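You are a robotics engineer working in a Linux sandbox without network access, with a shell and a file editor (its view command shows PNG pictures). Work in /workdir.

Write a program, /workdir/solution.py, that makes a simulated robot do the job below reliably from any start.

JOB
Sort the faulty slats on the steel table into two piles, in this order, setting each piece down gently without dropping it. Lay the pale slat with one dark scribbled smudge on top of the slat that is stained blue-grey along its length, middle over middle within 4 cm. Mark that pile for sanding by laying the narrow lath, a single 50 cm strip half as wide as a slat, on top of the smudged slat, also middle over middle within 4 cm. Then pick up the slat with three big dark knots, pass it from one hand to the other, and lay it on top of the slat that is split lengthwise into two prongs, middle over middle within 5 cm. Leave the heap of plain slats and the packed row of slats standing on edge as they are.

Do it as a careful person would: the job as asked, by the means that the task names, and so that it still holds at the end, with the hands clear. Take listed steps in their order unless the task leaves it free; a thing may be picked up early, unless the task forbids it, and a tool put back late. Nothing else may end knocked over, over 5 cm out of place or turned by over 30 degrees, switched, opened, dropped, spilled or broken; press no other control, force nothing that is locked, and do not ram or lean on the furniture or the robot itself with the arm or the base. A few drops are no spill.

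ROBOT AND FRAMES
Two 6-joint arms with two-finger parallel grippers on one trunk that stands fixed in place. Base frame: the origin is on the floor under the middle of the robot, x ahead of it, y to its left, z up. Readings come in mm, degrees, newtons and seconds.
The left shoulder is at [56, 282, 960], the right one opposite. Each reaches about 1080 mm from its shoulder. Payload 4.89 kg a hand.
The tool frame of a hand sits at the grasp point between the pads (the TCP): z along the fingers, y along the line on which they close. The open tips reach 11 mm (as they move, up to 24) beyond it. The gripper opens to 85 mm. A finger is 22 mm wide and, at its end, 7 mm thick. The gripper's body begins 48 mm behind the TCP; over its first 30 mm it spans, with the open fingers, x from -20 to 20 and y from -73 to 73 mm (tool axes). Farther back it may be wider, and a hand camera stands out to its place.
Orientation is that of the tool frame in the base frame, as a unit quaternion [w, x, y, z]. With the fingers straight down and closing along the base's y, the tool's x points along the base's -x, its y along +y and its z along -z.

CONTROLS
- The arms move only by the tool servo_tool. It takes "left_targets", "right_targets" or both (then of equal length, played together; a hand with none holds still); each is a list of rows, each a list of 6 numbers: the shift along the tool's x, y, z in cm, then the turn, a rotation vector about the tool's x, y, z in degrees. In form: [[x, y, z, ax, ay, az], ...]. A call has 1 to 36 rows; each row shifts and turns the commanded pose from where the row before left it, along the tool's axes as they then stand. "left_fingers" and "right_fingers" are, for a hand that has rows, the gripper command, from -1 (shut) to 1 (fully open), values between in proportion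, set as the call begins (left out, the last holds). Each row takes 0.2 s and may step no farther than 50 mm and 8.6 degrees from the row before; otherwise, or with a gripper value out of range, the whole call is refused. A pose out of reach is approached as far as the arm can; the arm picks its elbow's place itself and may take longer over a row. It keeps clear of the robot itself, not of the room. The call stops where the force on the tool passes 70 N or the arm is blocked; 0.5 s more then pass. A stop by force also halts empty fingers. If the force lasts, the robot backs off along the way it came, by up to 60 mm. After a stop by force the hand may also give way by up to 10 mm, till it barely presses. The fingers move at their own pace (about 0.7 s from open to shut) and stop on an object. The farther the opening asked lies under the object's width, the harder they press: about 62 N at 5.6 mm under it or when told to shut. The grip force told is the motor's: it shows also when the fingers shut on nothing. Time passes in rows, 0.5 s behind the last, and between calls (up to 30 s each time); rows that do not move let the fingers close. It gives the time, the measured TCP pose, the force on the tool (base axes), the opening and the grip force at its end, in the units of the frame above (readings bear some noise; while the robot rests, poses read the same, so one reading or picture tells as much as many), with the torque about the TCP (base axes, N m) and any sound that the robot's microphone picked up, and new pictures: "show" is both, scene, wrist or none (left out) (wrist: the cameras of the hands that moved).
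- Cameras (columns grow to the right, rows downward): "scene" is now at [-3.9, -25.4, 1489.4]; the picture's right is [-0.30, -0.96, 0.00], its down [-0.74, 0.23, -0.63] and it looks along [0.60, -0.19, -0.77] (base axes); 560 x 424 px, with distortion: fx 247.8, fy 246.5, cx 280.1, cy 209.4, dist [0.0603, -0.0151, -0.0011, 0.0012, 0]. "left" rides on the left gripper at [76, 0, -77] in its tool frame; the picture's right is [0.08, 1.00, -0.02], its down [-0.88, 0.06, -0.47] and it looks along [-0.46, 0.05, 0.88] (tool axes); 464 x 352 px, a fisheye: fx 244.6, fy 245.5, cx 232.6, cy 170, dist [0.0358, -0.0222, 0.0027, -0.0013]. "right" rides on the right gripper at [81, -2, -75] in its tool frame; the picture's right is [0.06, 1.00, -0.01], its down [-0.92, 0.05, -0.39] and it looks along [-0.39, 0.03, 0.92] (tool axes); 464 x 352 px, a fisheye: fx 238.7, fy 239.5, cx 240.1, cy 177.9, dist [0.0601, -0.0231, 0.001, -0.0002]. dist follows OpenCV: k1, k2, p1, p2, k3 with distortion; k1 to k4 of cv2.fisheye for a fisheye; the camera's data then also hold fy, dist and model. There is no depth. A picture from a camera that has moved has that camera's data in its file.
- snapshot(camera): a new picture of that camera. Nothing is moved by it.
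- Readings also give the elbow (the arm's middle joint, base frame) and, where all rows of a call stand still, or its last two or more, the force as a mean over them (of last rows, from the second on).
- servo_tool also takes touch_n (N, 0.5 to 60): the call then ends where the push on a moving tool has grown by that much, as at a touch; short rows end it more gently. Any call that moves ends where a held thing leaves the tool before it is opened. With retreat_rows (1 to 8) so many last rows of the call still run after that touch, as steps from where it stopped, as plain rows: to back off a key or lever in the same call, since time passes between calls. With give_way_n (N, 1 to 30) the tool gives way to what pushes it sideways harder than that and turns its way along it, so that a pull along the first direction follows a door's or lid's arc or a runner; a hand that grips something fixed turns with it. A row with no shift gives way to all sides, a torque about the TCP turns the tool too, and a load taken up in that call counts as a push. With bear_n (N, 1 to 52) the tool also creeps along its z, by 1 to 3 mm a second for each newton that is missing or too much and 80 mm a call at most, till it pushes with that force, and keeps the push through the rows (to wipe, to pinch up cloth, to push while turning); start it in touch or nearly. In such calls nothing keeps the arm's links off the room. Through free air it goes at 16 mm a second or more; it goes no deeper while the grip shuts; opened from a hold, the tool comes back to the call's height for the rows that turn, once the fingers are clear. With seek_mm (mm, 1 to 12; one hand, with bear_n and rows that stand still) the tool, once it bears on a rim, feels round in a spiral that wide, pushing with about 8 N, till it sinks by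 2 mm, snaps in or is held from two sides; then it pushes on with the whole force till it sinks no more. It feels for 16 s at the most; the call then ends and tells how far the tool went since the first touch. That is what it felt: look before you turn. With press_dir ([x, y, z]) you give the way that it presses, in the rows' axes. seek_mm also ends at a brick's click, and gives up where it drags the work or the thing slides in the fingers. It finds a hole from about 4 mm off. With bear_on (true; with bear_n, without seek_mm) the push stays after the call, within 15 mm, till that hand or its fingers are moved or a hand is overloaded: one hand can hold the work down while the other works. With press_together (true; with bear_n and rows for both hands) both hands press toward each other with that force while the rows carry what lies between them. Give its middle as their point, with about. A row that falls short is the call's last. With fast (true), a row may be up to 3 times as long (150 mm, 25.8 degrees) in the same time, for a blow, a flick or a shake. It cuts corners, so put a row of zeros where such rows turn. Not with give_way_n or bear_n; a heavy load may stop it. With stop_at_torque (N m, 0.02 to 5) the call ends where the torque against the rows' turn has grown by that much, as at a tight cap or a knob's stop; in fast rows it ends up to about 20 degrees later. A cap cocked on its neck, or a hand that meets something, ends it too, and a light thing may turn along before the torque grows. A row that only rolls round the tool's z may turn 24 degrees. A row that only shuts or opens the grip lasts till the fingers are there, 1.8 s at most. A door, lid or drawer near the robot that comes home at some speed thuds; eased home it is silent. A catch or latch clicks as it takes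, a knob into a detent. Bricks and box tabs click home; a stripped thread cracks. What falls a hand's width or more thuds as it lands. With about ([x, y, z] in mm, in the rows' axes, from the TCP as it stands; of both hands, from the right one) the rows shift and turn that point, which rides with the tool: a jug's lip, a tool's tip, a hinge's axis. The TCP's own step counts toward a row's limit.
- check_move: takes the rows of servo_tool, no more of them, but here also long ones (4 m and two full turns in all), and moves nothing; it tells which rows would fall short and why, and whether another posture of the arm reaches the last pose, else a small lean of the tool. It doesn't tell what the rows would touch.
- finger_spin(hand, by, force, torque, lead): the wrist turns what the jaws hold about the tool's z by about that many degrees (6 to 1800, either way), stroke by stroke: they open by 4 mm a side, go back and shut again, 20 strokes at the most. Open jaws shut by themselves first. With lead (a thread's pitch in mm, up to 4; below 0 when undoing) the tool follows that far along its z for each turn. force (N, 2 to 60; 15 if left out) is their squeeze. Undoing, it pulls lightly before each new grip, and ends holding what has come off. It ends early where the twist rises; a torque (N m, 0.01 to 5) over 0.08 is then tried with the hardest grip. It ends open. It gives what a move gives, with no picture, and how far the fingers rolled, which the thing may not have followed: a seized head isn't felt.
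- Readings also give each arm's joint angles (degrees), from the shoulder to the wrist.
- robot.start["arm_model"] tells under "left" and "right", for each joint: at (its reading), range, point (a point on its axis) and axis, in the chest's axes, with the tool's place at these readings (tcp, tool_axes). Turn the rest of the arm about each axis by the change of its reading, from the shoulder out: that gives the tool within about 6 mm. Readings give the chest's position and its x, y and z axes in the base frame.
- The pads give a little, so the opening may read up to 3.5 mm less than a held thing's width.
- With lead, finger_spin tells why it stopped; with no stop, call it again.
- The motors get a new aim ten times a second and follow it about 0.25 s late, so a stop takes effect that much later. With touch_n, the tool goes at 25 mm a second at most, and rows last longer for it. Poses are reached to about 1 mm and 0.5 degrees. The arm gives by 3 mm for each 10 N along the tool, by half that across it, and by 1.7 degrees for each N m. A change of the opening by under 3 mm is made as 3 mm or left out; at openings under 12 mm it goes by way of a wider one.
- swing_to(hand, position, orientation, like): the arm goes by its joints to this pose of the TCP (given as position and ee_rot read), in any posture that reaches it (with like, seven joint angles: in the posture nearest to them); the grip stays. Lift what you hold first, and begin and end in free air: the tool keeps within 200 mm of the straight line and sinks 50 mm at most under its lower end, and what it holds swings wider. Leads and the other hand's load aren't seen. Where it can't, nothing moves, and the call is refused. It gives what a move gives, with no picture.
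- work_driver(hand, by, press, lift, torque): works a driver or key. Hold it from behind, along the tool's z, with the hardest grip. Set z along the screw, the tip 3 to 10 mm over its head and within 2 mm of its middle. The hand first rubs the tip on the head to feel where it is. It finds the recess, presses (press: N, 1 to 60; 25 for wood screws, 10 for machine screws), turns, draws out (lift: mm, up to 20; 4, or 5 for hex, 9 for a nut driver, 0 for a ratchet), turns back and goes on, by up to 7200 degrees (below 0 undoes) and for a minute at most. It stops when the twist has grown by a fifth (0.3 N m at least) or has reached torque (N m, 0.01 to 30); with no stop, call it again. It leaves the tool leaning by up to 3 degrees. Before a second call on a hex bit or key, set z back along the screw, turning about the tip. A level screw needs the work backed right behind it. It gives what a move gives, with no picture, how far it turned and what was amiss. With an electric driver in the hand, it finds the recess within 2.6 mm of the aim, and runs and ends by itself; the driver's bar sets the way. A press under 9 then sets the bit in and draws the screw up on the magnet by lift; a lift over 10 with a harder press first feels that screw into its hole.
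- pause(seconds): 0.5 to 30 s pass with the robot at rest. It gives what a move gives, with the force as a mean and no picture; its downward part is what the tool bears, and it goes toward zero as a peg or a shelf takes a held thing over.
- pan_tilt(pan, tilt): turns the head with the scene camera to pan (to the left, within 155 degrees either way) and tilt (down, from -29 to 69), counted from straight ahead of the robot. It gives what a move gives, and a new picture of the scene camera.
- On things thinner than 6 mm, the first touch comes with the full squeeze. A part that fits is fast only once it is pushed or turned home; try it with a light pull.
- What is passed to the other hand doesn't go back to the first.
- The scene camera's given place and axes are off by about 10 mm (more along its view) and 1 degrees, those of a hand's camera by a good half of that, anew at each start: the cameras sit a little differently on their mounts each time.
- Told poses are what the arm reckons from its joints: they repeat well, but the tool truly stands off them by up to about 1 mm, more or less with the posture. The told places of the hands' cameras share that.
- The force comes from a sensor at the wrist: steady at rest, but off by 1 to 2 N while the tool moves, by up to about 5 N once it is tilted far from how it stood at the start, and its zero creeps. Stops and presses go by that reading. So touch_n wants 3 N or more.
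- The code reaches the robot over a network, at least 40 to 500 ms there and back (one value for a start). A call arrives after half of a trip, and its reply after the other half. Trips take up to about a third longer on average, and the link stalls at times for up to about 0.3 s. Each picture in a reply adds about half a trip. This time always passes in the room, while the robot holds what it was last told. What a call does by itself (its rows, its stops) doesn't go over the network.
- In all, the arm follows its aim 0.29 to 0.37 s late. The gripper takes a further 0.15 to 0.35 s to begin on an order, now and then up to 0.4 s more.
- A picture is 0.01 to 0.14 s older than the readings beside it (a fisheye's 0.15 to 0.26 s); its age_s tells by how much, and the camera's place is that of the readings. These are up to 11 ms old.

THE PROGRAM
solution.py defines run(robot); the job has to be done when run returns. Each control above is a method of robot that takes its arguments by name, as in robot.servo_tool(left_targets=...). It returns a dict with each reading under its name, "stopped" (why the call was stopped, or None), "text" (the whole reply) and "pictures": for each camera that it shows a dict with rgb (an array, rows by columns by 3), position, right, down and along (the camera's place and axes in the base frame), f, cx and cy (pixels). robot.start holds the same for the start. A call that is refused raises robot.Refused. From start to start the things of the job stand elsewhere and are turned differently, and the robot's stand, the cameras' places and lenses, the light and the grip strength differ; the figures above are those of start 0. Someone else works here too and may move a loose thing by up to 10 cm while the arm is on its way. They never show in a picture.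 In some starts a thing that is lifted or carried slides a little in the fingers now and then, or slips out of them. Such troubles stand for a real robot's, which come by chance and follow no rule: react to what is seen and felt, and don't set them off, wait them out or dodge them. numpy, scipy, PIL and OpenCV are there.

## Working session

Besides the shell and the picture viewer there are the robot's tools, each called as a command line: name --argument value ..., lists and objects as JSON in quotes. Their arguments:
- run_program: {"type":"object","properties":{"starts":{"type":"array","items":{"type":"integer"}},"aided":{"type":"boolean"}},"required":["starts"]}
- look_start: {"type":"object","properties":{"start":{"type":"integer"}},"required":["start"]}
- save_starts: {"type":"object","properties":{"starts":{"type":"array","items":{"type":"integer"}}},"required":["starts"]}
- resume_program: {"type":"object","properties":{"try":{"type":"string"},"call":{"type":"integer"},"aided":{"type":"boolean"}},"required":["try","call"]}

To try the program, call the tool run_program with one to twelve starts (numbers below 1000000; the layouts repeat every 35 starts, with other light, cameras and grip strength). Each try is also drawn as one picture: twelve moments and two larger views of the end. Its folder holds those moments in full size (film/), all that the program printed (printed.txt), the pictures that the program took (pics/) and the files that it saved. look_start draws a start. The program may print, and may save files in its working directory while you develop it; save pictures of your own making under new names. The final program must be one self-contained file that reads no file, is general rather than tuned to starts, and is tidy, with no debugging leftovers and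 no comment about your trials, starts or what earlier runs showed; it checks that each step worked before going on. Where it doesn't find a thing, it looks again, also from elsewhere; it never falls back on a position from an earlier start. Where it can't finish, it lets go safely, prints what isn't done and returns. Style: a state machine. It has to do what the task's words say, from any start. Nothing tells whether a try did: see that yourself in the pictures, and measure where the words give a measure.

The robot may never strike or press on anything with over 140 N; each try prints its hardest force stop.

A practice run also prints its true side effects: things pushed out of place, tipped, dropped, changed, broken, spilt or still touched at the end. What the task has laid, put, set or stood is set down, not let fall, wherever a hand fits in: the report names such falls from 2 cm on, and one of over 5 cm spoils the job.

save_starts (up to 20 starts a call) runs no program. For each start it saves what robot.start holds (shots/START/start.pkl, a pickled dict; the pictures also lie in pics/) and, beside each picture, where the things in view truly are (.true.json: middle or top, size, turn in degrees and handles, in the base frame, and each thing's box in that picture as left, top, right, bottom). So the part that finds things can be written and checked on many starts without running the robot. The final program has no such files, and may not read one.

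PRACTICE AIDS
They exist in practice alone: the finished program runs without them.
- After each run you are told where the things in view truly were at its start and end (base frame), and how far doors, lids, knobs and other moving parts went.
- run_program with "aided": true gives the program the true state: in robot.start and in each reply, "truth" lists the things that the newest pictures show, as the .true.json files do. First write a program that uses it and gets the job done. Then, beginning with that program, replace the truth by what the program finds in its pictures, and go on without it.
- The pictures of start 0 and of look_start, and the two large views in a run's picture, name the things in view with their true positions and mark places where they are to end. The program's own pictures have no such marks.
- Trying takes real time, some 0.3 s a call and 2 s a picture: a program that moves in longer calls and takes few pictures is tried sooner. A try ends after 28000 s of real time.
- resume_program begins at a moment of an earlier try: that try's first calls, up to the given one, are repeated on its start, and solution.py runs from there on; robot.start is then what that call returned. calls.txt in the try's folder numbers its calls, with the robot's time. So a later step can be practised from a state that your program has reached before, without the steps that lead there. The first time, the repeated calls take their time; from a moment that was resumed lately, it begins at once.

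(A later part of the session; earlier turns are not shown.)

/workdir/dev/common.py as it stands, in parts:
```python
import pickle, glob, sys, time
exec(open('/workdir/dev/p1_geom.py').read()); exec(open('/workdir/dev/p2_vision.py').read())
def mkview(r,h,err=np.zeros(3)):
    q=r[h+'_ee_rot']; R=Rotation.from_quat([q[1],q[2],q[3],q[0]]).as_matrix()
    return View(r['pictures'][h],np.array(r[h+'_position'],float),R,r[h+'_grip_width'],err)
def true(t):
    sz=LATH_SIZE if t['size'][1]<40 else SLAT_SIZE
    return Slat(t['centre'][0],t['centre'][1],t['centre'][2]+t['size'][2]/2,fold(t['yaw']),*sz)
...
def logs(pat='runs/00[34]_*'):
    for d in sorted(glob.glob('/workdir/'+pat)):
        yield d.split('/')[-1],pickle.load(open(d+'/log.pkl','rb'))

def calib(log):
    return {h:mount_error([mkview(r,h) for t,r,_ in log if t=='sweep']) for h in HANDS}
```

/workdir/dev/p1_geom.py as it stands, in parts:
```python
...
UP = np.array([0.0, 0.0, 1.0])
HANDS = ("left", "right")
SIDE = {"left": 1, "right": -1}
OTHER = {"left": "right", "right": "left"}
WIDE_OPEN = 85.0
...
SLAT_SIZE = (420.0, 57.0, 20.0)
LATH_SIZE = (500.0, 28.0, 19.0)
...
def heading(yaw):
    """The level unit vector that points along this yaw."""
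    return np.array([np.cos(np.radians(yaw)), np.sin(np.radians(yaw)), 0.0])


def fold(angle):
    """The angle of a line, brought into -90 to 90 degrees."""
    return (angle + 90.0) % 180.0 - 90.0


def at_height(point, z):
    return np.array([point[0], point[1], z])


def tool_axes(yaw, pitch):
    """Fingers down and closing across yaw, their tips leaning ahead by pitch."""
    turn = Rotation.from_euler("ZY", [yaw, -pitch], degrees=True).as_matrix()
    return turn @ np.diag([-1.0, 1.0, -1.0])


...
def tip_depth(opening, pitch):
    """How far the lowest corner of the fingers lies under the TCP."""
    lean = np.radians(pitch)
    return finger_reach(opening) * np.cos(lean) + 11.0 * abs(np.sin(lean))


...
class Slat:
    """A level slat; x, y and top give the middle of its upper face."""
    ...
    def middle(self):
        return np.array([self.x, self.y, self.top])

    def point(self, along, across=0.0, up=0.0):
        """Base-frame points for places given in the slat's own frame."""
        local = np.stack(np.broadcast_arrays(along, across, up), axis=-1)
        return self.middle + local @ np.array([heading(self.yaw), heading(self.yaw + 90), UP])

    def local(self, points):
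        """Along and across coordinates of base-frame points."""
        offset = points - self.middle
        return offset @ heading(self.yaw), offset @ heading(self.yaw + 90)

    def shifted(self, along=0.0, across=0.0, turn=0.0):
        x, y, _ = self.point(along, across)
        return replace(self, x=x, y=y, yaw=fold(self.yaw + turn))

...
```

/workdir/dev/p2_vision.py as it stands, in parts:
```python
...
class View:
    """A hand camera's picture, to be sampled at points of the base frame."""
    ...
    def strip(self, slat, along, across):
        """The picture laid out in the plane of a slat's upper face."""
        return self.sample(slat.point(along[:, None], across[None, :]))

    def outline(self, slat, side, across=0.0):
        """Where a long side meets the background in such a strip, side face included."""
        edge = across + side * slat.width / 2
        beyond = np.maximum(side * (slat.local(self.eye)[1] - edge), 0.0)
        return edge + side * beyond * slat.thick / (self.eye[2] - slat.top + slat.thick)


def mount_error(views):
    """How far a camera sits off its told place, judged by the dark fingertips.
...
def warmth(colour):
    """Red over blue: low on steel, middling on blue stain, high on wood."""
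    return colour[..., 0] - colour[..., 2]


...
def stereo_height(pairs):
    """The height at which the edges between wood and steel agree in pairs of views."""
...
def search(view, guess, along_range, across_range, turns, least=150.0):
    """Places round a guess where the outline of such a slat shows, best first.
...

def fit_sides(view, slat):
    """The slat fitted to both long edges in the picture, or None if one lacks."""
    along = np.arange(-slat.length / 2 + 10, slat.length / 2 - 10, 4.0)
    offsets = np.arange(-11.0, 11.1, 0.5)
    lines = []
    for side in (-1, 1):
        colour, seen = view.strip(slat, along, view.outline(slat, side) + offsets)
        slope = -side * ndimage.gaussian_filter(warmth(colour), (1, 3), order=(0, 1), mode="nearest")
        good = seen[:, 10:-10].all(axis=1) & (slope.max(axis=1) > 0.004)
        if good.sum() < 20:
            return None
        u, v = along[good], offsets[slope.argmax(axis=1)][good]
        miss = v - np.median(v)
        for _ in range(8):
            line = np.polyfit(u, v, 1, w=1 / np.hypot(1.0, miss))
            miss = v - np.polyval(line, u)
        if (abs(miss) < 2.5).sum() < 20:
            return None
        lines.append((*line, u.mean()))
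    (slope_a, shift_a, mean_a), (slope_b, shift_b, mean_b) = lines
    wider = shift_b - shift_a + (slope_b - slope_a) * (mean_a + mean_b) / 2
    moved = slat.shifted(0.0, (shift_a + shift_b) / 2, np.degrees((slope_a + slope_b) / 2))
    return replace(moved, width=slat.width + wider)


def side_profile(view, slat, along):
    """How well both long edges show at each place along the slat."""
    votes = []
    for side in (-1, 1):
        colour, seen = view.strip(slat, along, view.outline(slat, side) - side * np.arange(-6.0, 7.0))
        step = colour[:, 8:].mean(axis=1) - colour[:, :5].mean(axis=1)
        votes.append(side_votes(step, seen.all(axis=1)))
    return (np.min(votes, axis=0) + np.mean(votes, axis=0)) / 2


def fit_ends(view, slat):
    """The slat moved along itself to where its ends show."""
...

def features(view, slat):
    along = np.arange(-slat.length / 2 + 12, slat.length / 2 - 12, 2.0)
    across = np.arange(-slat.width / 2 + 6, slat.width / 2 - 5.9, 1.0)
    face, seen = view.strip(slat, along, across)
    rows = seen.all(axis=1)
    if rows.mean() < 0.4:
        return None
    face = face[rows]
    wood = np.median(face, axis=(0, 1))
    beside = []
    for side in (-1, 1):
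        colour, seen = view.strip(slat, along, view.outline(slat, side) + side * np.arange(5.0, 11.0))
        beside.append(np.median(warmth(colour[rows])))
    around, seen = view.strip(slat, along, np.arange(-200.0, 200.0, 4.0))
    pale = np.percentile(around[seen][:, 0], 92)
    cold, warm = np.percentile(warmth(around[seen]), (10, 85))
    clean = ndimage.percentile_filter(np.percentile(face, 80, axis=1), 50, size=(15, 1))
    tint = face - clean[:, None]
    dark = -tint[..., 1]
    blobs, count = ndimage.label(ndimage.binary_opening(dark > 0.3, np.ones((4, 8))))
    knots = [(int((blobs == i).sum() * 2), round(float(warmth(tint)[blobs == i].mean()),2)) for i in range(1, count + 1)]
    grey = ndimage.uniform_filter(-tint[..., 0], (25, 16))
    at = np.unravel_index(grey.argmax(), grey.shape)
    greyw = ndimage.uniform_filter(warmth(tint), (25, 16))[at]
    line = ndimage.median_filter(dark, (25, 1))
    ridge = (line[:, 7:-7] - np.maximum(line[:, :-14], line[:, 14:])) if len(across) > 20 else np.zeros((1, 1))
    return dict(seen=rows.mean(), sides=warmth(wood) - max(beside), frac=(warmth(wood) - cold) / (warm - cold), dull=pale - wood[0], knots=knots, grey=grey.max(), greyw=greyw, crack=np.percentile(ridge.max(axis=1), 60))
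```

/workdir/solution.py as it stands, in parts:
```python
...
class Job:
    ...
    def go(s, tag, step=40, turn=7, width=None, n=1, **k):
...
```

```bash
cd /workdir && python3 - <<'E'
s=open('dev/p2_vision.py').read()
a=s.index('def fit_sides'); b=s.index('def side_profile'); c=s.index('def features')
s=s[:a]+'''def fit_edge(view, slat, side):
    """Slope and offset of one long edge against where it is expected, or None."""
    along = np.arange(-slat.length / 2 + 10, slat.length / 2 - 10, 4.0)
    offsets = np.arange(-11.0, 11.1, 0.5)
    colour, seen = view.strip(slat, along, view.outline(slat, side) + offsets)
    slope = -side * ndimage.gaussian_filter(warmth(colour), (1, 3), order=(0, 1), mode="nearest")
    seen = seen[:, 10:-10].all(axis=1)
    good = seen & (slope.max(axis=1) > 0.006) & (slope.sum(axis=1) > 0.08)
    if good.sum() < 20:
        return None
    u, v = along[good], offsets[slope.argmax(axis=1)][good]
    miss = v - np.median(v)
    for _ in range(8):
        line = np.polyfit(u, v, 1, w=1 / np.hypot(1.0, miss))
        miss = v - np.polyval(line, u)
    return line if (abs(miss) < 2.5).sum() >= max(20, 0.3 * seen.sum()) else None


def fit_sides(view, slat):
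    """The slat fitted to those long edges that show against the steel, or None."""
    lines = [line for line in (fit_edge(view, slat, side) for side in (-1, 1)) if line is not None]
    if not lines:
        return None
    slope, offset = np.mean(lines, axis=0)
    return slat.shifted(0.0, offset, np.degrees(slope))


'''+s[b:c]+'''def woodiness(view, slat, along, across):
    """A strip that is near 0 on steel and near 1 on bare wood, and what is in sight."""
    around, seen = view.strip(slat, np.arange(-150.0, 200.0, 5.0), np.arange(-200.0, 200.0, 4.0))
    cold, warm = np.percentile(warmth(around[seen] if seen.any() else around), (8, 92))
    colour, seen = view.strip(slat, along, across)
    return (warmth(colour) - cold) / max(warm - cold, 0.1), seen


def count_knots(tint):
    """Big, roundish, dark red spots on a face sampled at 2 mm by 1 mm."""
    spots, _ = ndimage.label(ndimage.binary_opening(tint[..., 1] < -0.27, np.ones((4, 8))))
    count = 0
    for label, (rows, columns) in enumerate(ndimage.find_objects(spots), 1):
        length, width = 2 * (rows.stop - rows.start), columns.stop - columns.start
        count += length < min(70, 3 * width) and warmth(tint[spots == label]).mean() > 0.02
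    return count


def identify(view, slat):
    """Which of the job's pieces this is, going by its upper face; else None."""
    along = np.arange(-slat.length / 2 + 12, slat.length / 2 - 12, 2.0)
    across = np.arange(-slat.width / 2 + 6, slat.width / 2 - 5.9)
    face, seen = view.strip(slat, along, across)
    rows = seen.all(axis=1)
    if rows.mean() < 0.4:
        return None
    face, along = face[rows], along[rows]
    wood = np.median(woodiness(view, slat, along, across)[0], axis=0)
    if slat.width < 0.75 * SLAT_SIZE[1]:
        beside = np.array([view.outline(slat, side) + 9 * side for side in (-1, 1)])
        alone = np.percentile(woodiness(view, slat, along, beside)[0], 25, axis=0).max() < 0.45
        return "lath" if alone and np.median(wood) > 0.6 else None
    if np.percentile(wood, 20) > 0.18 and np.percentile(wood, 70) < 0.65:
        return "blue"
    if np.percentile(wood, 20) < 0.6:
        return None
    tint = face - ndimage.median_filter(np.percentile(face, 80, axis=1), (31, 1))[:, None]
    if count_knots(tint) >= 2:
        return "knotty"
    lines = ndimage.median_filter(tint[..., 1], (25, 1))
    crack = (np.minimum(lines[:, :-14], lines[:, 14:]) - lines[:, 7:-7]).max(axis=1)
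    if np.percentile(crack, 65) > 0.11:
        return "split"
    patches = ndimage.uniform_filter(tint, (25, 16, 1))[:, 10:-10].reshape(-1, 3)
    darkest = patches[patches[:, 1].argmin()]
    return "smudged" if darkest[1] < -0.12 and warmth(darkest) < -0.2 * darkest[1] else None


def spot(view, guess, along_range, across_range, turn_range):
    """The job's pieces that show round a guess, as (kind, score, slat), best first."""
    turns = np.arange(-turn_range, turn_range + 0.1, 1.5)
    found = []
    for score, slat in search(view, guess, along_range, across_range, turns)[:12]:
        slat = fit_sides(view, slat)
        if slat:
            slat = fit_ends(view, slat)
            found.append((identify(view, slat), score, slat))
    return [entry for entry in found if entry[0]]


def top_by_parallax(sightings):
    """The true height of a slat seen by one camera from several places, or None.

    The sightings are (view, slat) pairs, all fitted at one assumed height.
    """
    tops = []
    for (view_a, a), (view_b, b) in combinations(sightings, 2):
        baseline = a.local(view_a.eye)[1] - a.local(view_b.eye)[1]
        parallax = a.local(b.middle)[1]
        if abs(baseline) > 50 and abs(parallax) < 0.3 * abs(baseline):
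            tops.append(a.top + (view_a.eye[2] - a.top) * parallax / (baseline + parallax))
    return float(np.median(tops)) if tops else None


def free_width(view, slat, side, along, table):
    """How far from the slat's axis the bare steel reaches on one side."""
    across = np.arange(slat.width / 2 + 8, 140.0)
    stretch = along + np.arange(-30.0, 31.0, 3.0)
    wood, seen = woodiness(view, replace(slat, top=table), stretch, side * across)
    steel = np.median(wood, axis=0) < 0.3
    if not steel[:20].any():
        return slat.width / 2
    taken = ~steel & seen.all(axis=0) & (across > across[steel.argmax()])
    return across[taken.argmax()] if taken.any() else across[-1]


'''
open('dev/p2_vision.py','w').write(s)
E
cat > dev/p3_ctrl.py <<'E'
# -------------------------------------------------------------------- motion

class Trouble(Exception):
    """A step went wrong; the hands have to be emptied and the table looked at."""


def in_reach(hand, position, axes):
    """Whether the arm gets there with its elbow still a little bent."""
    shoulder = np.array([60.0, 420.0 * SIDE[hand], 960.0])
    x, y, z = position - 242.0 * axes[:, 2] - shoulder
    out = np.sqrt(max(x * x + y * y - 127.0 ** 2, 1.0))
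    plane = np.degrees(np.arctan2(y, x) + SIDE[hand] * np.arctan2(127.0, out))
    lean = np.arctan2(axes[:, 2] @ heading(plane), -axes[2, 2])
    return np.hypot(out - 100.0 * np.cos(lean), z - 100.0 * np.sin(lean)) < 798.0


class Arms:
    """The robot's calls, put in terms of poses in the base frame."""

    def __init__(self, robot):
        self.robot = robot
        self.reading = robot.start
        self.mount_error = {hand: np.zeros(3) for hand in HANDS}

    def pose(self, hand):
        w, x, y, z = self.reading[f"{hand}_ee_rot"]
        return np.array(self.reading[f"{hand}_position"], float), Rotation.from_quat([x, y, z, w]).as_matrix()

    def opening(self, hand):
        return self.reading[f"{hand}_grip_width"]

    def servo(self, goals, step=40.0, turn=7.0, opening=None, rest=0, **options):
        """Go straight to {hand: (position, axes)}; gives the reason of a stop, if any."""
        ways = {}
        for hand, (position, axes) in goals.items():
            here, facing = self.pose(hand)
            ways[hand] = (facing.T @ (position - here), Rotation.from_matrix(facing.T @ axes).as_rotvec(degrees=True))
        count = max(max(np.linalg.norm(shift) / step, np.linalg.norm(spin) / turn) for shift, spin in ways.values())
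        count = int(np.clip(np.ceil(count), 1, 36 - rest))
        for hand, (shift, spin) in ways.items():
            turned = Rotation.from_rotvec(np.outer(np.arange(count) / count, spin), degrees=True)
            rows = np.hstack([turned.inv().apply(shift / 10), np.tile(spin, (count, 1))]) / count
            options[f"{hand}_targets"] = rows.tolist() + [[0.0] * 6] * rest
            if opening is not None:
                options[f"{hand}_fingers"] = float(np.clip(2 * opening / WIDE_OPEN - 1, -1, 1))
        self.reading = self.robot.servo_tool(**options)
        return self.reading["stopped"]

    def move(self, goals, **options):
        """A move that nothing should stop."""
        reason = self.servo(goals, **options)
        if reason:
            raise Trouble(reason)

    def shift(self, hand, offset, **options):
        position, axes = self.pose(hand)
        self.move({hand: (position + offset, axes)}, **options)

    def feel(self, hand, position, axes, force=5.0, step=4.0):
        """Creep toward a pose; tells whether something was touched on the way."""
        return self.servo({hand: (position, axes)}, step=step, touch_n=force) is not None

    def grip(self, hand, opening):
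        """Drive the fingers to an opening and give the one that they reach."""
        self.servo({hand: self.pose(hand)}, opening=opening, rest=4)
        return self.opening(hand)

    def look(self, hand):
        picture = self.robot.snapshot(camera=hand)["pictures"][hand]
        return View(picture, *self.pose(hand), self.opening(hand), self.mount_error[hand])


# ------------------------------------------------------------- state machine

@dataclass(frozen=True)
class Step:
    """Lay one piece on another. The setback keeps its far end off the heap behind."""
    piece: str
    base: str
    tolerance: float
    setback: float
    passed: bool = False


STEPS = (Step("smudged", "blue", tolerance=40.0, setback=18.0),
         Step("lath", "smudged", tolerance=40.0, setback=21.0),
         Step("knotty", "split", tolerance=50.0, setback=14.0, passed=True))
SIZES = {"blue": SLAT_SIZE, "smudged": SLAT_SIZE, "split": SLAT_SIZE, "knotty": SLAT_SIZE, "lath": LATH_SIZE}

TRAVEL_HEIGHT = 1080.0  # of an empty hand
SWEEPS = (((660, 330), (660, 220), (660, 110)),  # the left hand's viewpoints
          ((640, 400), (700, 280), (700, 160), (660, 30)))
SWEEP_SPACING = 300.0   # the right hand keeps this far to the right
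TIP_MARGIN = 3.0        # of the fingertips above the underside of what they hold
PASS_OFFSET = 48.0      # of each hand from the middle of a slat that is passed
PASS_PITCH = 20
PASS_CLEARANCE = 110.0  # of that slat over the table
MAX_SETBACKS = 10


@dataclass(frozen=True)
class Grip:
    """How a hand holds a slat: its TCP is back from the middle and above the underside."""
    hand: str
    pitch: float
    back: float
    above: float
    width: float

    def pose(self, slat, lift=0.0):
        """The tool's pose with the slat at this place."""
        return slat.point(-self.back, 0.0, self.above - slat.thick + lift), tool_axes(slat.yaw, self.pitch)


def plan_grip(hands, places, back, least_pitch=0):
    """The most upright grip with which one of the hands reaches all the places."""
    width = places[0].width
    for pitch, hand in product(range(least_pitch, 46, 5), hands):
        grip = Grip(hand, pitch, back, tip_depth(width, pitch) + TIP_MARGIN, width)
        if all(in_reach(hand, *grip.pose(place, lift=100.0)) for place in places):
            return grip
    raise Trouble("the place is out of reach")


class State(Enum):
    SURVEY = auto()
    LOCATE = auto()
    APPROACH = auto()
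    GRASP = auto()
    HAND_OVER = auto()
    CARRY = auto()
    SET_DOWN = auto()
    VERIFY = auto()
    RECOVER = auto()
    DONE = auto()
    FAILED = auto()


class Sorter:
    """Each state is the method of its name, which returns the next state."""

    def __init__(self, robot):
        self.robot = robot
        self.arms = Arms(robot)
        self.todo = list(STEPS)
        self.slats = {}
        self.table = None
        self.target = None
        self.grip = None
        self.holding = False
        self.passed = False
        self.setbacks = 0

    @property
    def step(self):
        return self.todo[0]

    def run(self):
        state = State.SURVEY
        while state not in (State.DONE, State.FAILED):
            try:
                state = getattr(self, state.name.lower())()
            except (Trouble, self.robot.Refused) as trouble:
                print(f"{state.name}: {trouble}")
                self.setbacks += 1
                state = State.RECOVER if self.setbacks <= MAX_SETBACKS + 1 else State.FAILED
        for step in self.todo:
            print(f"Not done: {step.piece} on {step.base}.")

    # Helpers

    def park(self, *hands):
        for hand in hands:
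            home = np.array([560.0, 420.0 * SIDE[hand], TRAVEL_HEIGHT])
            position, axes = self.arms.pose(hand)
            if position[2] < self.table + 190:
                self.arms.move({hand: (at_height(position, self.table + 200), axes)})
            if np.linalg.norm(position - home) > 10:
                self.arms.move({hand: (home, tool_axes(0, 0))})

    def view_of(self, hand, slat, aside=0.0):
        """A picture from above a slat's near end, with all of it between the fingers."""
        self.park(OTHER[hand])
        position, axes = self.arms.pose(hand)
        if position[2] < self.table + 150:
            self.arms.move({hand: (at_height(position, self.table + 160), axes)}, step=25)
        for back in range(165, 400, 20):
            pose = slat.point(-back, aside, 240.0), tool_axes(slat.yaw, (back - 200) / 8)
            if in_reach(hand, *pose):
                break
        self.arms.move({hand: pose}, opening=WIDE_OPEN, rest=2)
        return self.arms.look(hand)

    def measure(self, hand, kind):
        """Find a piece anew, following it if it was moved; gives the last view."""
        for aside in (0, 0, 40, -40):
            known = self.slats[kind]
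            view = self.view_of(hand, known, aside)
            found = [slat for name, _, slat in spot(view, known, 120, 130, 30) if name == kind]
            if found:
                self.slats[kind] = found[0]
                if found[0].gap(known) < 25:
                    return view
        raise Trouble(f"the {kind} piece isn't where it was")

    def check_hold(self):
        if abs(self.arms.opening(self.grip.hand) - self.grip.width) > 6:
            self.holding = False
            raise Trouble(f"the {self.step.piece} piece has left the fingers")

    def carry_to(self, place, lift=0.0):
        self.arms.move({self.grip.hand: self.grip.pose(place, lift)}, step=20, rest=1)
        self.check_hold()

    def let_go(self):
        self.arms.grip(self.grip.hand, self.grip.width + 10)
        self.holding = False
        self.arms.shift(self.grip.hand, 70 * UP, step=15)

    # States

    def survey(self):
        """Sweep both cameras over the table and find all five pieces."""
        arms = self.arms
        arms.move({hand: (at_height(arms.pose(hand)[0], TRAVEL_HEIGHT), arms.pose(hand)[1]) for hand in HANDS})
        views = {hand: [] for hand in HANDS}
        wanted = {kind for step in self.todo for kind in (step.piece, step.base)}
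        for sweep, turn_range in zip(SWEEPS, (24, 90)):
            for x, y in sweep:
                arms.move({"left": (np.array([x, y, TRAVEL_HEIGHT]), tool_axes(0, -4)),
                           "right": (np.array([x, y - SWEEP_SPACING, TRAVEL_HEIGHT]), tool_axes(0, -4))},
                          opening=WIDE_OPEN, rest=2)
                for hand in HANDS:
                    views[hand].append(arms.look(hand))
            if self.table is None:
                for hand in HANDS:
                    arms.mount_error[hand] = mount_error(views[hand])
                    for view in views[hand]:
                        view.eye += view.axes @ arms.mount_error[hand]
                self.table = stereo_height([pair for hand in HANDS for pair in zip(views[hand], views[hand][1:])]) - 5
            sightings = {}
            for view, size in product(views["left"] + views["right"], (SLAT_SIZE, LATH_SIZE)):
                guess = Slat(view.position[0] + 180, view.position[1], self.table + size[2], 0.0, *size)
                for kind, score, slat in spot(view, guess, 150, 170, turn_range):
                    sightings.setdefault(kind, []).append((score, view, slat))
            if wanted <= set(sightings):
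                break
        else:
            raise Trouble(f"not found: {', '.join(wanted - set(sightings))}")
        rises = {}
        for kind in wanted:
            best = max(sightings[kind], key=lambda entry: entry[0])[2]
            top = top_by_parallax([(view, slat) for _, view, slat in sightings[kind] if slat.gap(best) < 50])
            rises[kind] = 0.0 if top is None else top - best.top
            self.slats[kind] = best
        common = np.median(list(rises.values()))
        self.table += common
        for kind in wanted:
            self.slats[kind] = replace(self.slats[kind], top=self.slats[kind].top + common)
        return State.LOCATE

    def locate(self):
        """Measure the base and the piece, and plan the grip and the place."""
        step = self.step
        if step.passed:
            hand = "right"
        else:
            hand = plan_grip(HANDS, [self.slats[step.piece], self.slats[step.base]], 0.0).hand
        view = self.measure(hand, step.base)
        base = self.slats[step.base]
        room = free_width(view, base, 1, -20.0, self.table)
        aside = -np.clip(78 - room, 0, 12) if step.base == "blue" else 0.0
        self.measure(hand, step.piece)
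        piece = self.slats[step.piece]
        place = base.shifted(-step.setback, aside)
        self.target = replace(piece, x=place.x, y=place.y, yaw=place.yaw, top=base.top + piece.thick)
        if not step.passed:
            self.grip = plan_grip([hand], [piece, self.target], 0.0)
        elif self.passed:
            self.grip = plan_grip(["left"], [piece, self.target], PASS_OFFSET)
        else:
            self.grip = plan_grip(["right"], [piece], PASS_OFFSET, PASS_PITCH)
        return State.APPROACH

    def approach(self):
        """Hover over the piece and line the fingers up with it from close by."""
        grip, piece = self.grip, self.slats[self.step.piece]
        self.park(OTHER[grip.hand])
        self.arms.move({grip.hand: grip.pose(piece, 110)}, opening=grip.width + 13)
        self.arms.move({grip.hand: grip.pose(piece, 45)}, step=25, rest=2)
        view = self.arms.look(grip.hand)
        found = search(view, piece, 0, 16, np.arange(-4.5, 4.6, 1.5))
        close = fit_sides(view, found[0][1]) if found else None
        if not close or close.gap(piece) > 9 or abs(fold(close.yaw - piece.yaw)) > 2.5:
            raise Trouble(f"the {self.step.piece} piece was moved")
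        self.slats[self.step.piece] = close
        return State.GRASP

    def grasp(self):
        """Feel down to the table beside the piece, close on it and lift it."""
        arms, grip, piece = self.arms, self.grip, self.slats[self.step.piece]
        hand, underside = grip.hand, piece.top - piece.thick
        position, axes = grip.pose(piece)
        depth = tip_depth(arms.opening(hand), grip.pitch)
        arms.move({hand: (at_height(position, piece.top + depth + 12), axes)}, step=15)
        if arms.feel(hand, at_height(position, underside + depth - 10), axes):
            felt = arms.pose(hand)[0][2] - depth - underside
            if felt > 10:
                raise Trouble("the fingers met something above the table")
            self.table += felt
            self.slats = {kind: replace(slat, top=slat.top + felt) for kind, slat in self.slats.items()}
            self.target = replace(self.target, top=self.target.top + felt)
            piece = self.slats[self.step.piece]
        arms.move({hand: grip.pose(piece)})
        width = arms.grip(hand, 0.0)
        if abs(width - grip.width) > 7:
            raise Trouble(f"the fingers closed to {width:.0f} mm")
        self.grip, self.holding = replace(grip, width=width), True
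        arms.shift(hand, 25 * UP, step=8)
        self.check_hold()
        self.arms.look(hand)
        return State.HAND_OVER if self.step.passed and not self.passed else State.CARRY

    def hand_over(self):
        """Turn the slat crosswise, so that the hands face each other, and pass it."""
        arms, giver, piece = self.arms, self.grip, self.slats[self.step.piece]
        top = self.table + PASS_CLEARANCE + piece.thick
        self.carry_to(replace(piece, top=top))
        offered = replace(self.target.shifted(-95), top=top, yaw=90.0, width=giver.width)
        taken = replace(offered, yaw=-90.0)
        taker = plan_grip(["left"], [taken, self.target], PASS_OFFSET, PASS_PITCH)
        self.carry_to(offered)
        self.arms.look(giver.hand)
        position, axes = taker.pose(taken)
        arms.move({taker.hand: (position + [0, 60, 90], axes)}, opening=WIDE_OPEN)
        arms.move({taker.hand: (position + 40 * UP, axes)}, step=25)
        self.check_hold()
        if arms.feel(taker.hand, position, axes, force=6.0, step=5.0):
            raise Trouble("the taking hand bumped into the slat")
        if abs(arms.grip(taker.hand, 0.0) - giver.width) > 4:
            raise Trouble("the taking hand missed the slat")
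        arms.grip(giver.hand, WIDE_OPEN)
        self.grip, self.passed = taker, True
        arms.shift(giver.hand, np.array([0, -30, 80]), step=20)
        self.park(giver.hand)
        self.check_hold()
        self.carry_to(replace(self.target, top=top))
        return State.SET_DOWN

    def carry(self):
        """Bring the piece over its place, low over the table."""
        piece = self.slats[self.step.piece]
        top = self.target.top + 25
        self.carry_to(replace(piece.shifted(-10), top=top))
        self.carry_to(replace(self.target, top=top))
        return State.SET_DOWN

    def set_down(self):
        """Lower the piece till it bears on its base, and only then let go."""
        grip = self.grip
        self.carry_to(self.target, 14)
        self.arms.look(grip.hand)
        if not self.arms.feel(grip.hand, *grip.pose(self.target, -11), force=6.0, step=2.0):
            raise Trouble("the base isn't under the piece")
        self.check_hold()
        self.let_go()
        self.slats[self.step.piece] = self.target
        return State.VERIFY

    def verify(self):
        """See from above that the piece lies on its base, middle over middle."""
        step = self.step
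        hand = "right" if step.passed else self.grip.hand
        if step.piece == "lath":
            self.view_of(hand, self.target)
        else:
            self.measure(hand, step.piece)
        gap = self.slats[step.piece].gap(self.slats[step.base])
        print(f"{step.piece} on {step.base}: {gap:.0f} mm")
        self.todo.pop(0)
        if self.todo:
            return State.LOCATE
        self.park(*HANDS)
        return State.DONE

    def recover(self):
        """Set down what is held, clear the table and start with a fresh look."""
        if self.holding and abs(self.arms.opening(self.grip.hand) - self.grip.width) < 6:
            position, axes = self.arms.pose(self.grip.hand)
            self.arms.feel(self.grip.hand, at_height(position, self.table), axes)
            self.let_go()
        self.holding = False
        self.park(*HANDS)
        return State.SURVEY if self.setbacks <= MAX_SETBACKS else State.FAILED


def run(robot):
    Sorter(robot).run()
E
cat > dev/p4_log.py <<'E'


# ---- development harness (not part of the final program)
import pickle as _pk
_run = run
class _Tap:
    def __init__(s, robot):
        s.robot = robot; s.start = robot.start; s.Refused = robot.Refused; s.log = []; s.f = open('trace.txt', 'w'); s.last = robot.start; s.state = ''; s.n = 0; s.truth = {}
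    def note(s, r):
        for t in r.get('truth', []):
            if t['name'] in ('grubby slat', 'blue-stained slat', 'narrow lath', 'slat with big knots', 'split slat'): s.truth[t['name']] = t
    def servo_tool(s, **k):
        r = s.robot.servo_tool(**k); s.last = r; s.n += 1; s.note(r)
        extra = [l[:110] for l in r['text'].split('\n') if not l.startswith(('left_', 'right_', 'chest', 'head', 'time', 'left joints', 'right joints')) and 'mean' not in l]
        for h in HANDS:
            if h + '_targets' in k:
                print(s.n, r['time'], s.state, h[0], len(k[h + '_targets']), r[h + '_position'], 'F', r[h + '_force'], 'T', r[h + '_wrist_torque'], 'w', r[h + '_grip_width'], r[h + '_grip_force'], *extra, file=s.f, flush=True)
        return r
    def snapshot(s, camera):
        r = s.robot.snapshot(camera=camera); s.n += 1; s.note(r)
        j = s.job
        s.log.append((f'{s.n} {s.state} {j.todo[0].piece if j.todo else ""}', {**{k: v for k, v in s.last.items() if k != 'truth'}, 'pictures': r['pictures']},
                      dict(slats={k: vars(v) for k, v in j.slats.items()}, table=j.table, target=j.target and vars(j.target), grip=j.grip and vars(j.grip), err=dict(j.arms.mount_error), truth=dict(s.truth))))
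        return r
    def __getattr__(s, name):
        s.n += 1
        return getattr(s.robot, name)
def _hook(tap, job): pass
def run(robot):
    tap = _Tap(robot); job = tap.job = Sorter(tap)
    for st in State:
        name = st.name.lower()
        if hasattr(job, name):
            def wrap(f=getattr(job, name), name=name):
                tap.state = name
                print('--', name, 'table', job.table and round(job.table, 1), {k: [round(float(x), 1) for x in (v.x, v.y, v.top, v.yaw, v.length)] for k, v in job.slats.items()} if name in ('locate', 'approach') else '', job.grip if name == 'approach' else '', file=tap.f, flush=True)
                return f()
            setattr(job, name, wrap)
    _hook(tap, job)
    try:
        job.run()
    finally:
        _pk.dump(tap.log, open('log.pkl', 'wb'))
E
cat dev/p1_geom.py dev/p2_vision.py dev/p3_ctrl.py dev/p4_log.py > solution.py
cat > dev/t2.py <<'E'
from common import *
from collections import Counter
C=Counter()
for d,log in logs():
    E=calib(log); tr=log[4][2]
    V={h:[mkview(r,h,E[h]) for t,r,_ in log if t=='sweep'] for h in HANDS}
    z=stereo_height([p for h in HANDS for p in zip(V[h],V[h][1:])])-5
    S={}
    for v in V['left']+V['right']:
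        for sz in (SLAT_SIZE,LATH_SIZE):
            for k,sc,s in spot(v,Slat(v.position[0]+170,v.position[1],z+sz[2],0,*sz),150,170,90):
                ok=s.gap(true(tr[k]))<30
                C[k,ok]+=1
                if ok: S.setdefault(k,[]).append((v,s))
                elif sc>330: print('  false',k,round(sc),np.round(true(tr[k]).local(s.middle)),round(s.yaw))
    print(d,z-tr['blue']['foot_top_z'][0],[round((top_by_parallax(S[k]) or 0)-true(tr[k]).top,1) for k in tr])
print(C)
print({t['name']+str(t['centre']):(t['size'],t['yaw'],t['tilt'],t['foot_top_z']) for _,r,_ in log for t in r['truth'] if t['centre'][1]<-250})
E
cd dev; time python3 t2.py | tail -40
```

```text
  false split 447 [-97. 362.] -2
003_start0 4.0 [4.6, 4.9, 10.5, -4.7, 1.1]
  false split 417 [-84. 357.] -3
  false smudged 585 [  -6. -245.] 0
004_start1 7.0 [-7.2, 0.5, -5.1, -784.0, -5.2]
  false split 466 [-136.  372.] 4
  false smudged 536 [  27. -471.] 22
004_start10 0.0 [7.7, -4.7, 6.0, -7.3, 12.7]
  false split 514 [-135.  357.] 0
  false split 343 [-16. 441.] 0
  false smudged 407 [  19. -479.] 19
004_start11 2.0 [1.2, -6.0, 4.6, -2.3, 3.4]
  false split 517 [-83. 355.] 0
004_start12 5.0 [5.8, 3.7, 12.1, -2.9, -0.1]
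  false split 394 [ -4. 350.] 0
  false knotty 437 [-53. 464.] 0
004_start2 2.0 [-2.2, -2.1, -3.6, -5.8, -3.5]
  false split 361 [-88. 375.] -4
004_start3 5.0 [5.9, 3.3, 5.4, 1.7, 3.9]
  false split 511 [-116.  357.] -2
004_start4 -4.0 [1.5, 0.8, 6.0, -12.5, -10.5]
  false split 406 [-109.  339.] -2
  false split 553 [-114.  369.] -2
  false split 377 [-156.  470.] -2
  false smudged 657 [  -0. -274.] -3
004_start5 -6.0 [-3.3, -1.8, -5.8, -800.0, -11.5]
  false split 401 [-136.  354.] -5
004_start6 5.0 [-3.6, 11.3, 5.0, -4.7, -2.9]
  false split 427 [ 19. 364.] -2
004_start7 4.0 [-11.0, -4.3, -13.0, 1.6, -1.6]
  false split 415 [-25. 356.] 2
  false smudged 438 [ -15. -467.] 19
004_start8 6.0 [-1.0, -2.6, 2.4, 0.4, 0.9]
  false split 539 [-82. 381.] 4
  false smudged 424 [   7. -470.] 21
004_start9 1.0 [3.6, -6.0, 5.1, -4.8, 0.1]
Counter({('smudged', True): 50, ('lath', True): 48, ('blue', True): 46, ('split', True): 42, ('split', False): 29, ('knotty', True): 28, ('smudged', False): 9, ('lath', False): 4, ('knotty', False): 2, ('blue', False): 1})
{'wooden slat[903.0, -304.0, 804.0]': ([512.0, 62.0, 21.0], 23.0, 2, [785.0, 824.0]), 'wide slat[1031.0, -321.0, 833.0]': ([507.0, 67.0, 21.0], 31.0, 7, [797.0, 869.0]), 'wooden slat[943.0, -501.0, 827.0]': ([440.0, 56.0, 24.0], -3.0, 6, [806.0, 848.0])}
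real	1m25.218s
user	1m23.276s
sys	0m2.229s
```

run_program --starts '[13,15]'

```text
start 13: the program ran to its end; ended at 156 s after 92 calls; force stops 0; side effects: none; picture: runs/005_start13/film.png
truly, at the start (base frame, mm): grubby slat middle [798.0, 204.0, 802.0], turned 7.0 degrees; blue-stained slat middle [797.0, 305.0, 799.0], turned 6.0 degrees; narrow lath middle [797.0, 118.0, 801.0], turned 6.0 degrees; slat with big knots middle [834.0, -61.0, 799.0], turned 9.0 degrees; split slat middle [813.0, 44.0, 801.0], turned 9.0 degrees; stacked slat middle [658.0, 434.0, 867.0], turned 6.0 degrees; stacked slat middle [677.0, 396.0, 869.0], turned 6.0 degrees; stacked slat middle [679.0, 416.0, 868.0], turned 6.0 degrees; stacked slat middle [665.0, 475.0, 868.0], turned 6.0 degrees; stacked slat middle [703.0, 380.0, 868.0], turned 6.0 degrees; stacked slat middle [682.0, 457.0, 868.0], turned 6.0 degrees; stacked slat middle [673.0, 495.0, 868.0], turned 6.0 degrees; stacked slat middle [673.0, 515.0, 868.0], turned 6.0 degrees; stacked slat middle [667.0, 534.0, 868.0], turned 6.0 degrees; stacked slat middle [675.0, 436.0, 815.0], turned 6.0 degrees; stacked slat middle [697.0, 418.0, 815.0], turned 6.0 degrees
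truly, at the end (base frame, mm): grubby slat middle [776.0, 292.0, 819.0], turned 5.0 degrees; blue-stained slat middle [797.0, 305.0, 799.0], turned 6.0 degrees; narrow lath middle [754.0, 288.0, 838.0], turned 6.0 degrees; slat with big knots middle [774.0, 37.0, 821.0], turned -173.0 degrees; split slat middle [813.0, 44.0, 801.0], turned 9.0 degrees; stacked slat middle [658.0, 434.0, 867.0], turned 6.0 degrees; stacked slat middle [677.0, 396.0, 869.0], turned 6.0 degrees; stacked slat middle [679.0, 416.0, 868.0], turned 6.0 degrees; stacked slat middle [665.0, 475.0, 868.0], turned 6.0 degrees; stacked slat middle [682.0, 457.0, 868.0], turned 6.0 degrees; stacked slat middle [673.0, 495.0, 868.0], turned 6.0 degrees; stacked slat middle [703.0, 380.0, 868.0], turned 6.0 degrees; stacked slat middle [673.0, 515.0, 868.0], turned 6.0 degrees; stacked slat middle [667.0, 534.0, 868.0], turned 6.0 degrees; stacked slat middle [675.0, 436.0, 815.0], turned 6.0 degrees; stacked slat middle [702.0, 557.0, 867.0], turned 6.0 degrees
smudged on blue: 25 mm
lath on smudged: 21 mm
knotty on split: 34 mm

start 15: the program ran to its end; ended at 146 s after 92 calls; force stops 0; side effects: none; picture: runs/005_start15/film.png
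truly, at the start (base frame, mm): grubby slat middle [830.0, 155.0, 787.0], turned 2.0 degrees; blue-stained slat middle [834.0, 262.0, 784.0], turned 0.0 degrees; narrow lath middle [823.0, 73.0, 786.0], turned 2.0 degrees; slat with big knots middle [857.0, -95.0, 784.0], turned 6.0 degrees; split slat middle [840.0, 1.0, 786.0], turned 1.0 degrees; stacked slat middle [705.0, 397.0, 852.0], turned 2.0 degrees; stacked slat middle [722.0, 358.0, 854.0], turned 2.0 degrees; stacked slat middle [725.0, 378.0, 853.0], turned 2.0 degrees; stacked slat middle [747.0, 340.0, 853.0], turned 2.0 degrees; stacked slat middle [715.0, 437.0, 853.0], turned 2.0 degrees; stacked slat middle [732.0, 418.0, 853.0], turned 2.0 degrees; stacked slat middle [724.0, 457.0, 853.0], turned 2.0 degrees; stacked slat middle [726.0, 477.0, 853.0], turned 2.0 degrees; stacked slat middle [722.0, 496.0, 853.0], turned 2.0 degrees; stacked slat middle [723.0, 398.0, 800.0], turned 2.0 degrees; stacked slat middle [749.0, 340.0, 800.0], turned 2.0 degrees
truly, at the end (base frame, mm): grubby slat middle [815.0, 253.0, 804.0], turned 0.0 degrees; blue-stained slat middle [834.0, 262.0, 784.0], turned 0.0 degrees; narrow lath middle [793.0, 253.0, 823.0], turned 0.0 degrees; slat with big knots middle [836.0, -2.0, 806.0], turned 180.0 degrees; split slat middle [840.0, 0.0, 786.0], turned 1.0 degrees; stacked slat middle [705.0, 397.0, 852.0], turned 2.0 degrees; stacked slat middle [715.0, 437.0, 853.0], turned 2.0 degrees; stacked slat middle [724.0, 457.0, 853.0], turned 2.0 degrees; stacked slat middle [725.0, 378.0, 853.0], turned 2.0 degrees; stacked slat middle [722.0, 358.0, 854.0], turned 2.0 degrees; stacked slat middle [732.0, 418.0, 853.0], turned 2.0 degrees; stacked slat middle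 [726.0, 477.0, 853.0], turned 2.0 degrees; stacked slat middle [722.0, 496.0, 853.0], turned 2.0 degrees; stacked slat middle [747.0, 340.0, 853.0], turned 2.0 degrees; stacked slat middle [744.0, 536.0, 853.0], turned 2.0 degrees; stacked slat middle [758.0, 517.0, 852.0], turned 2.0 degrees
smudged on blue: 20 mm
lath on smudged: 21 mm
knotty on split: 8 mm
```

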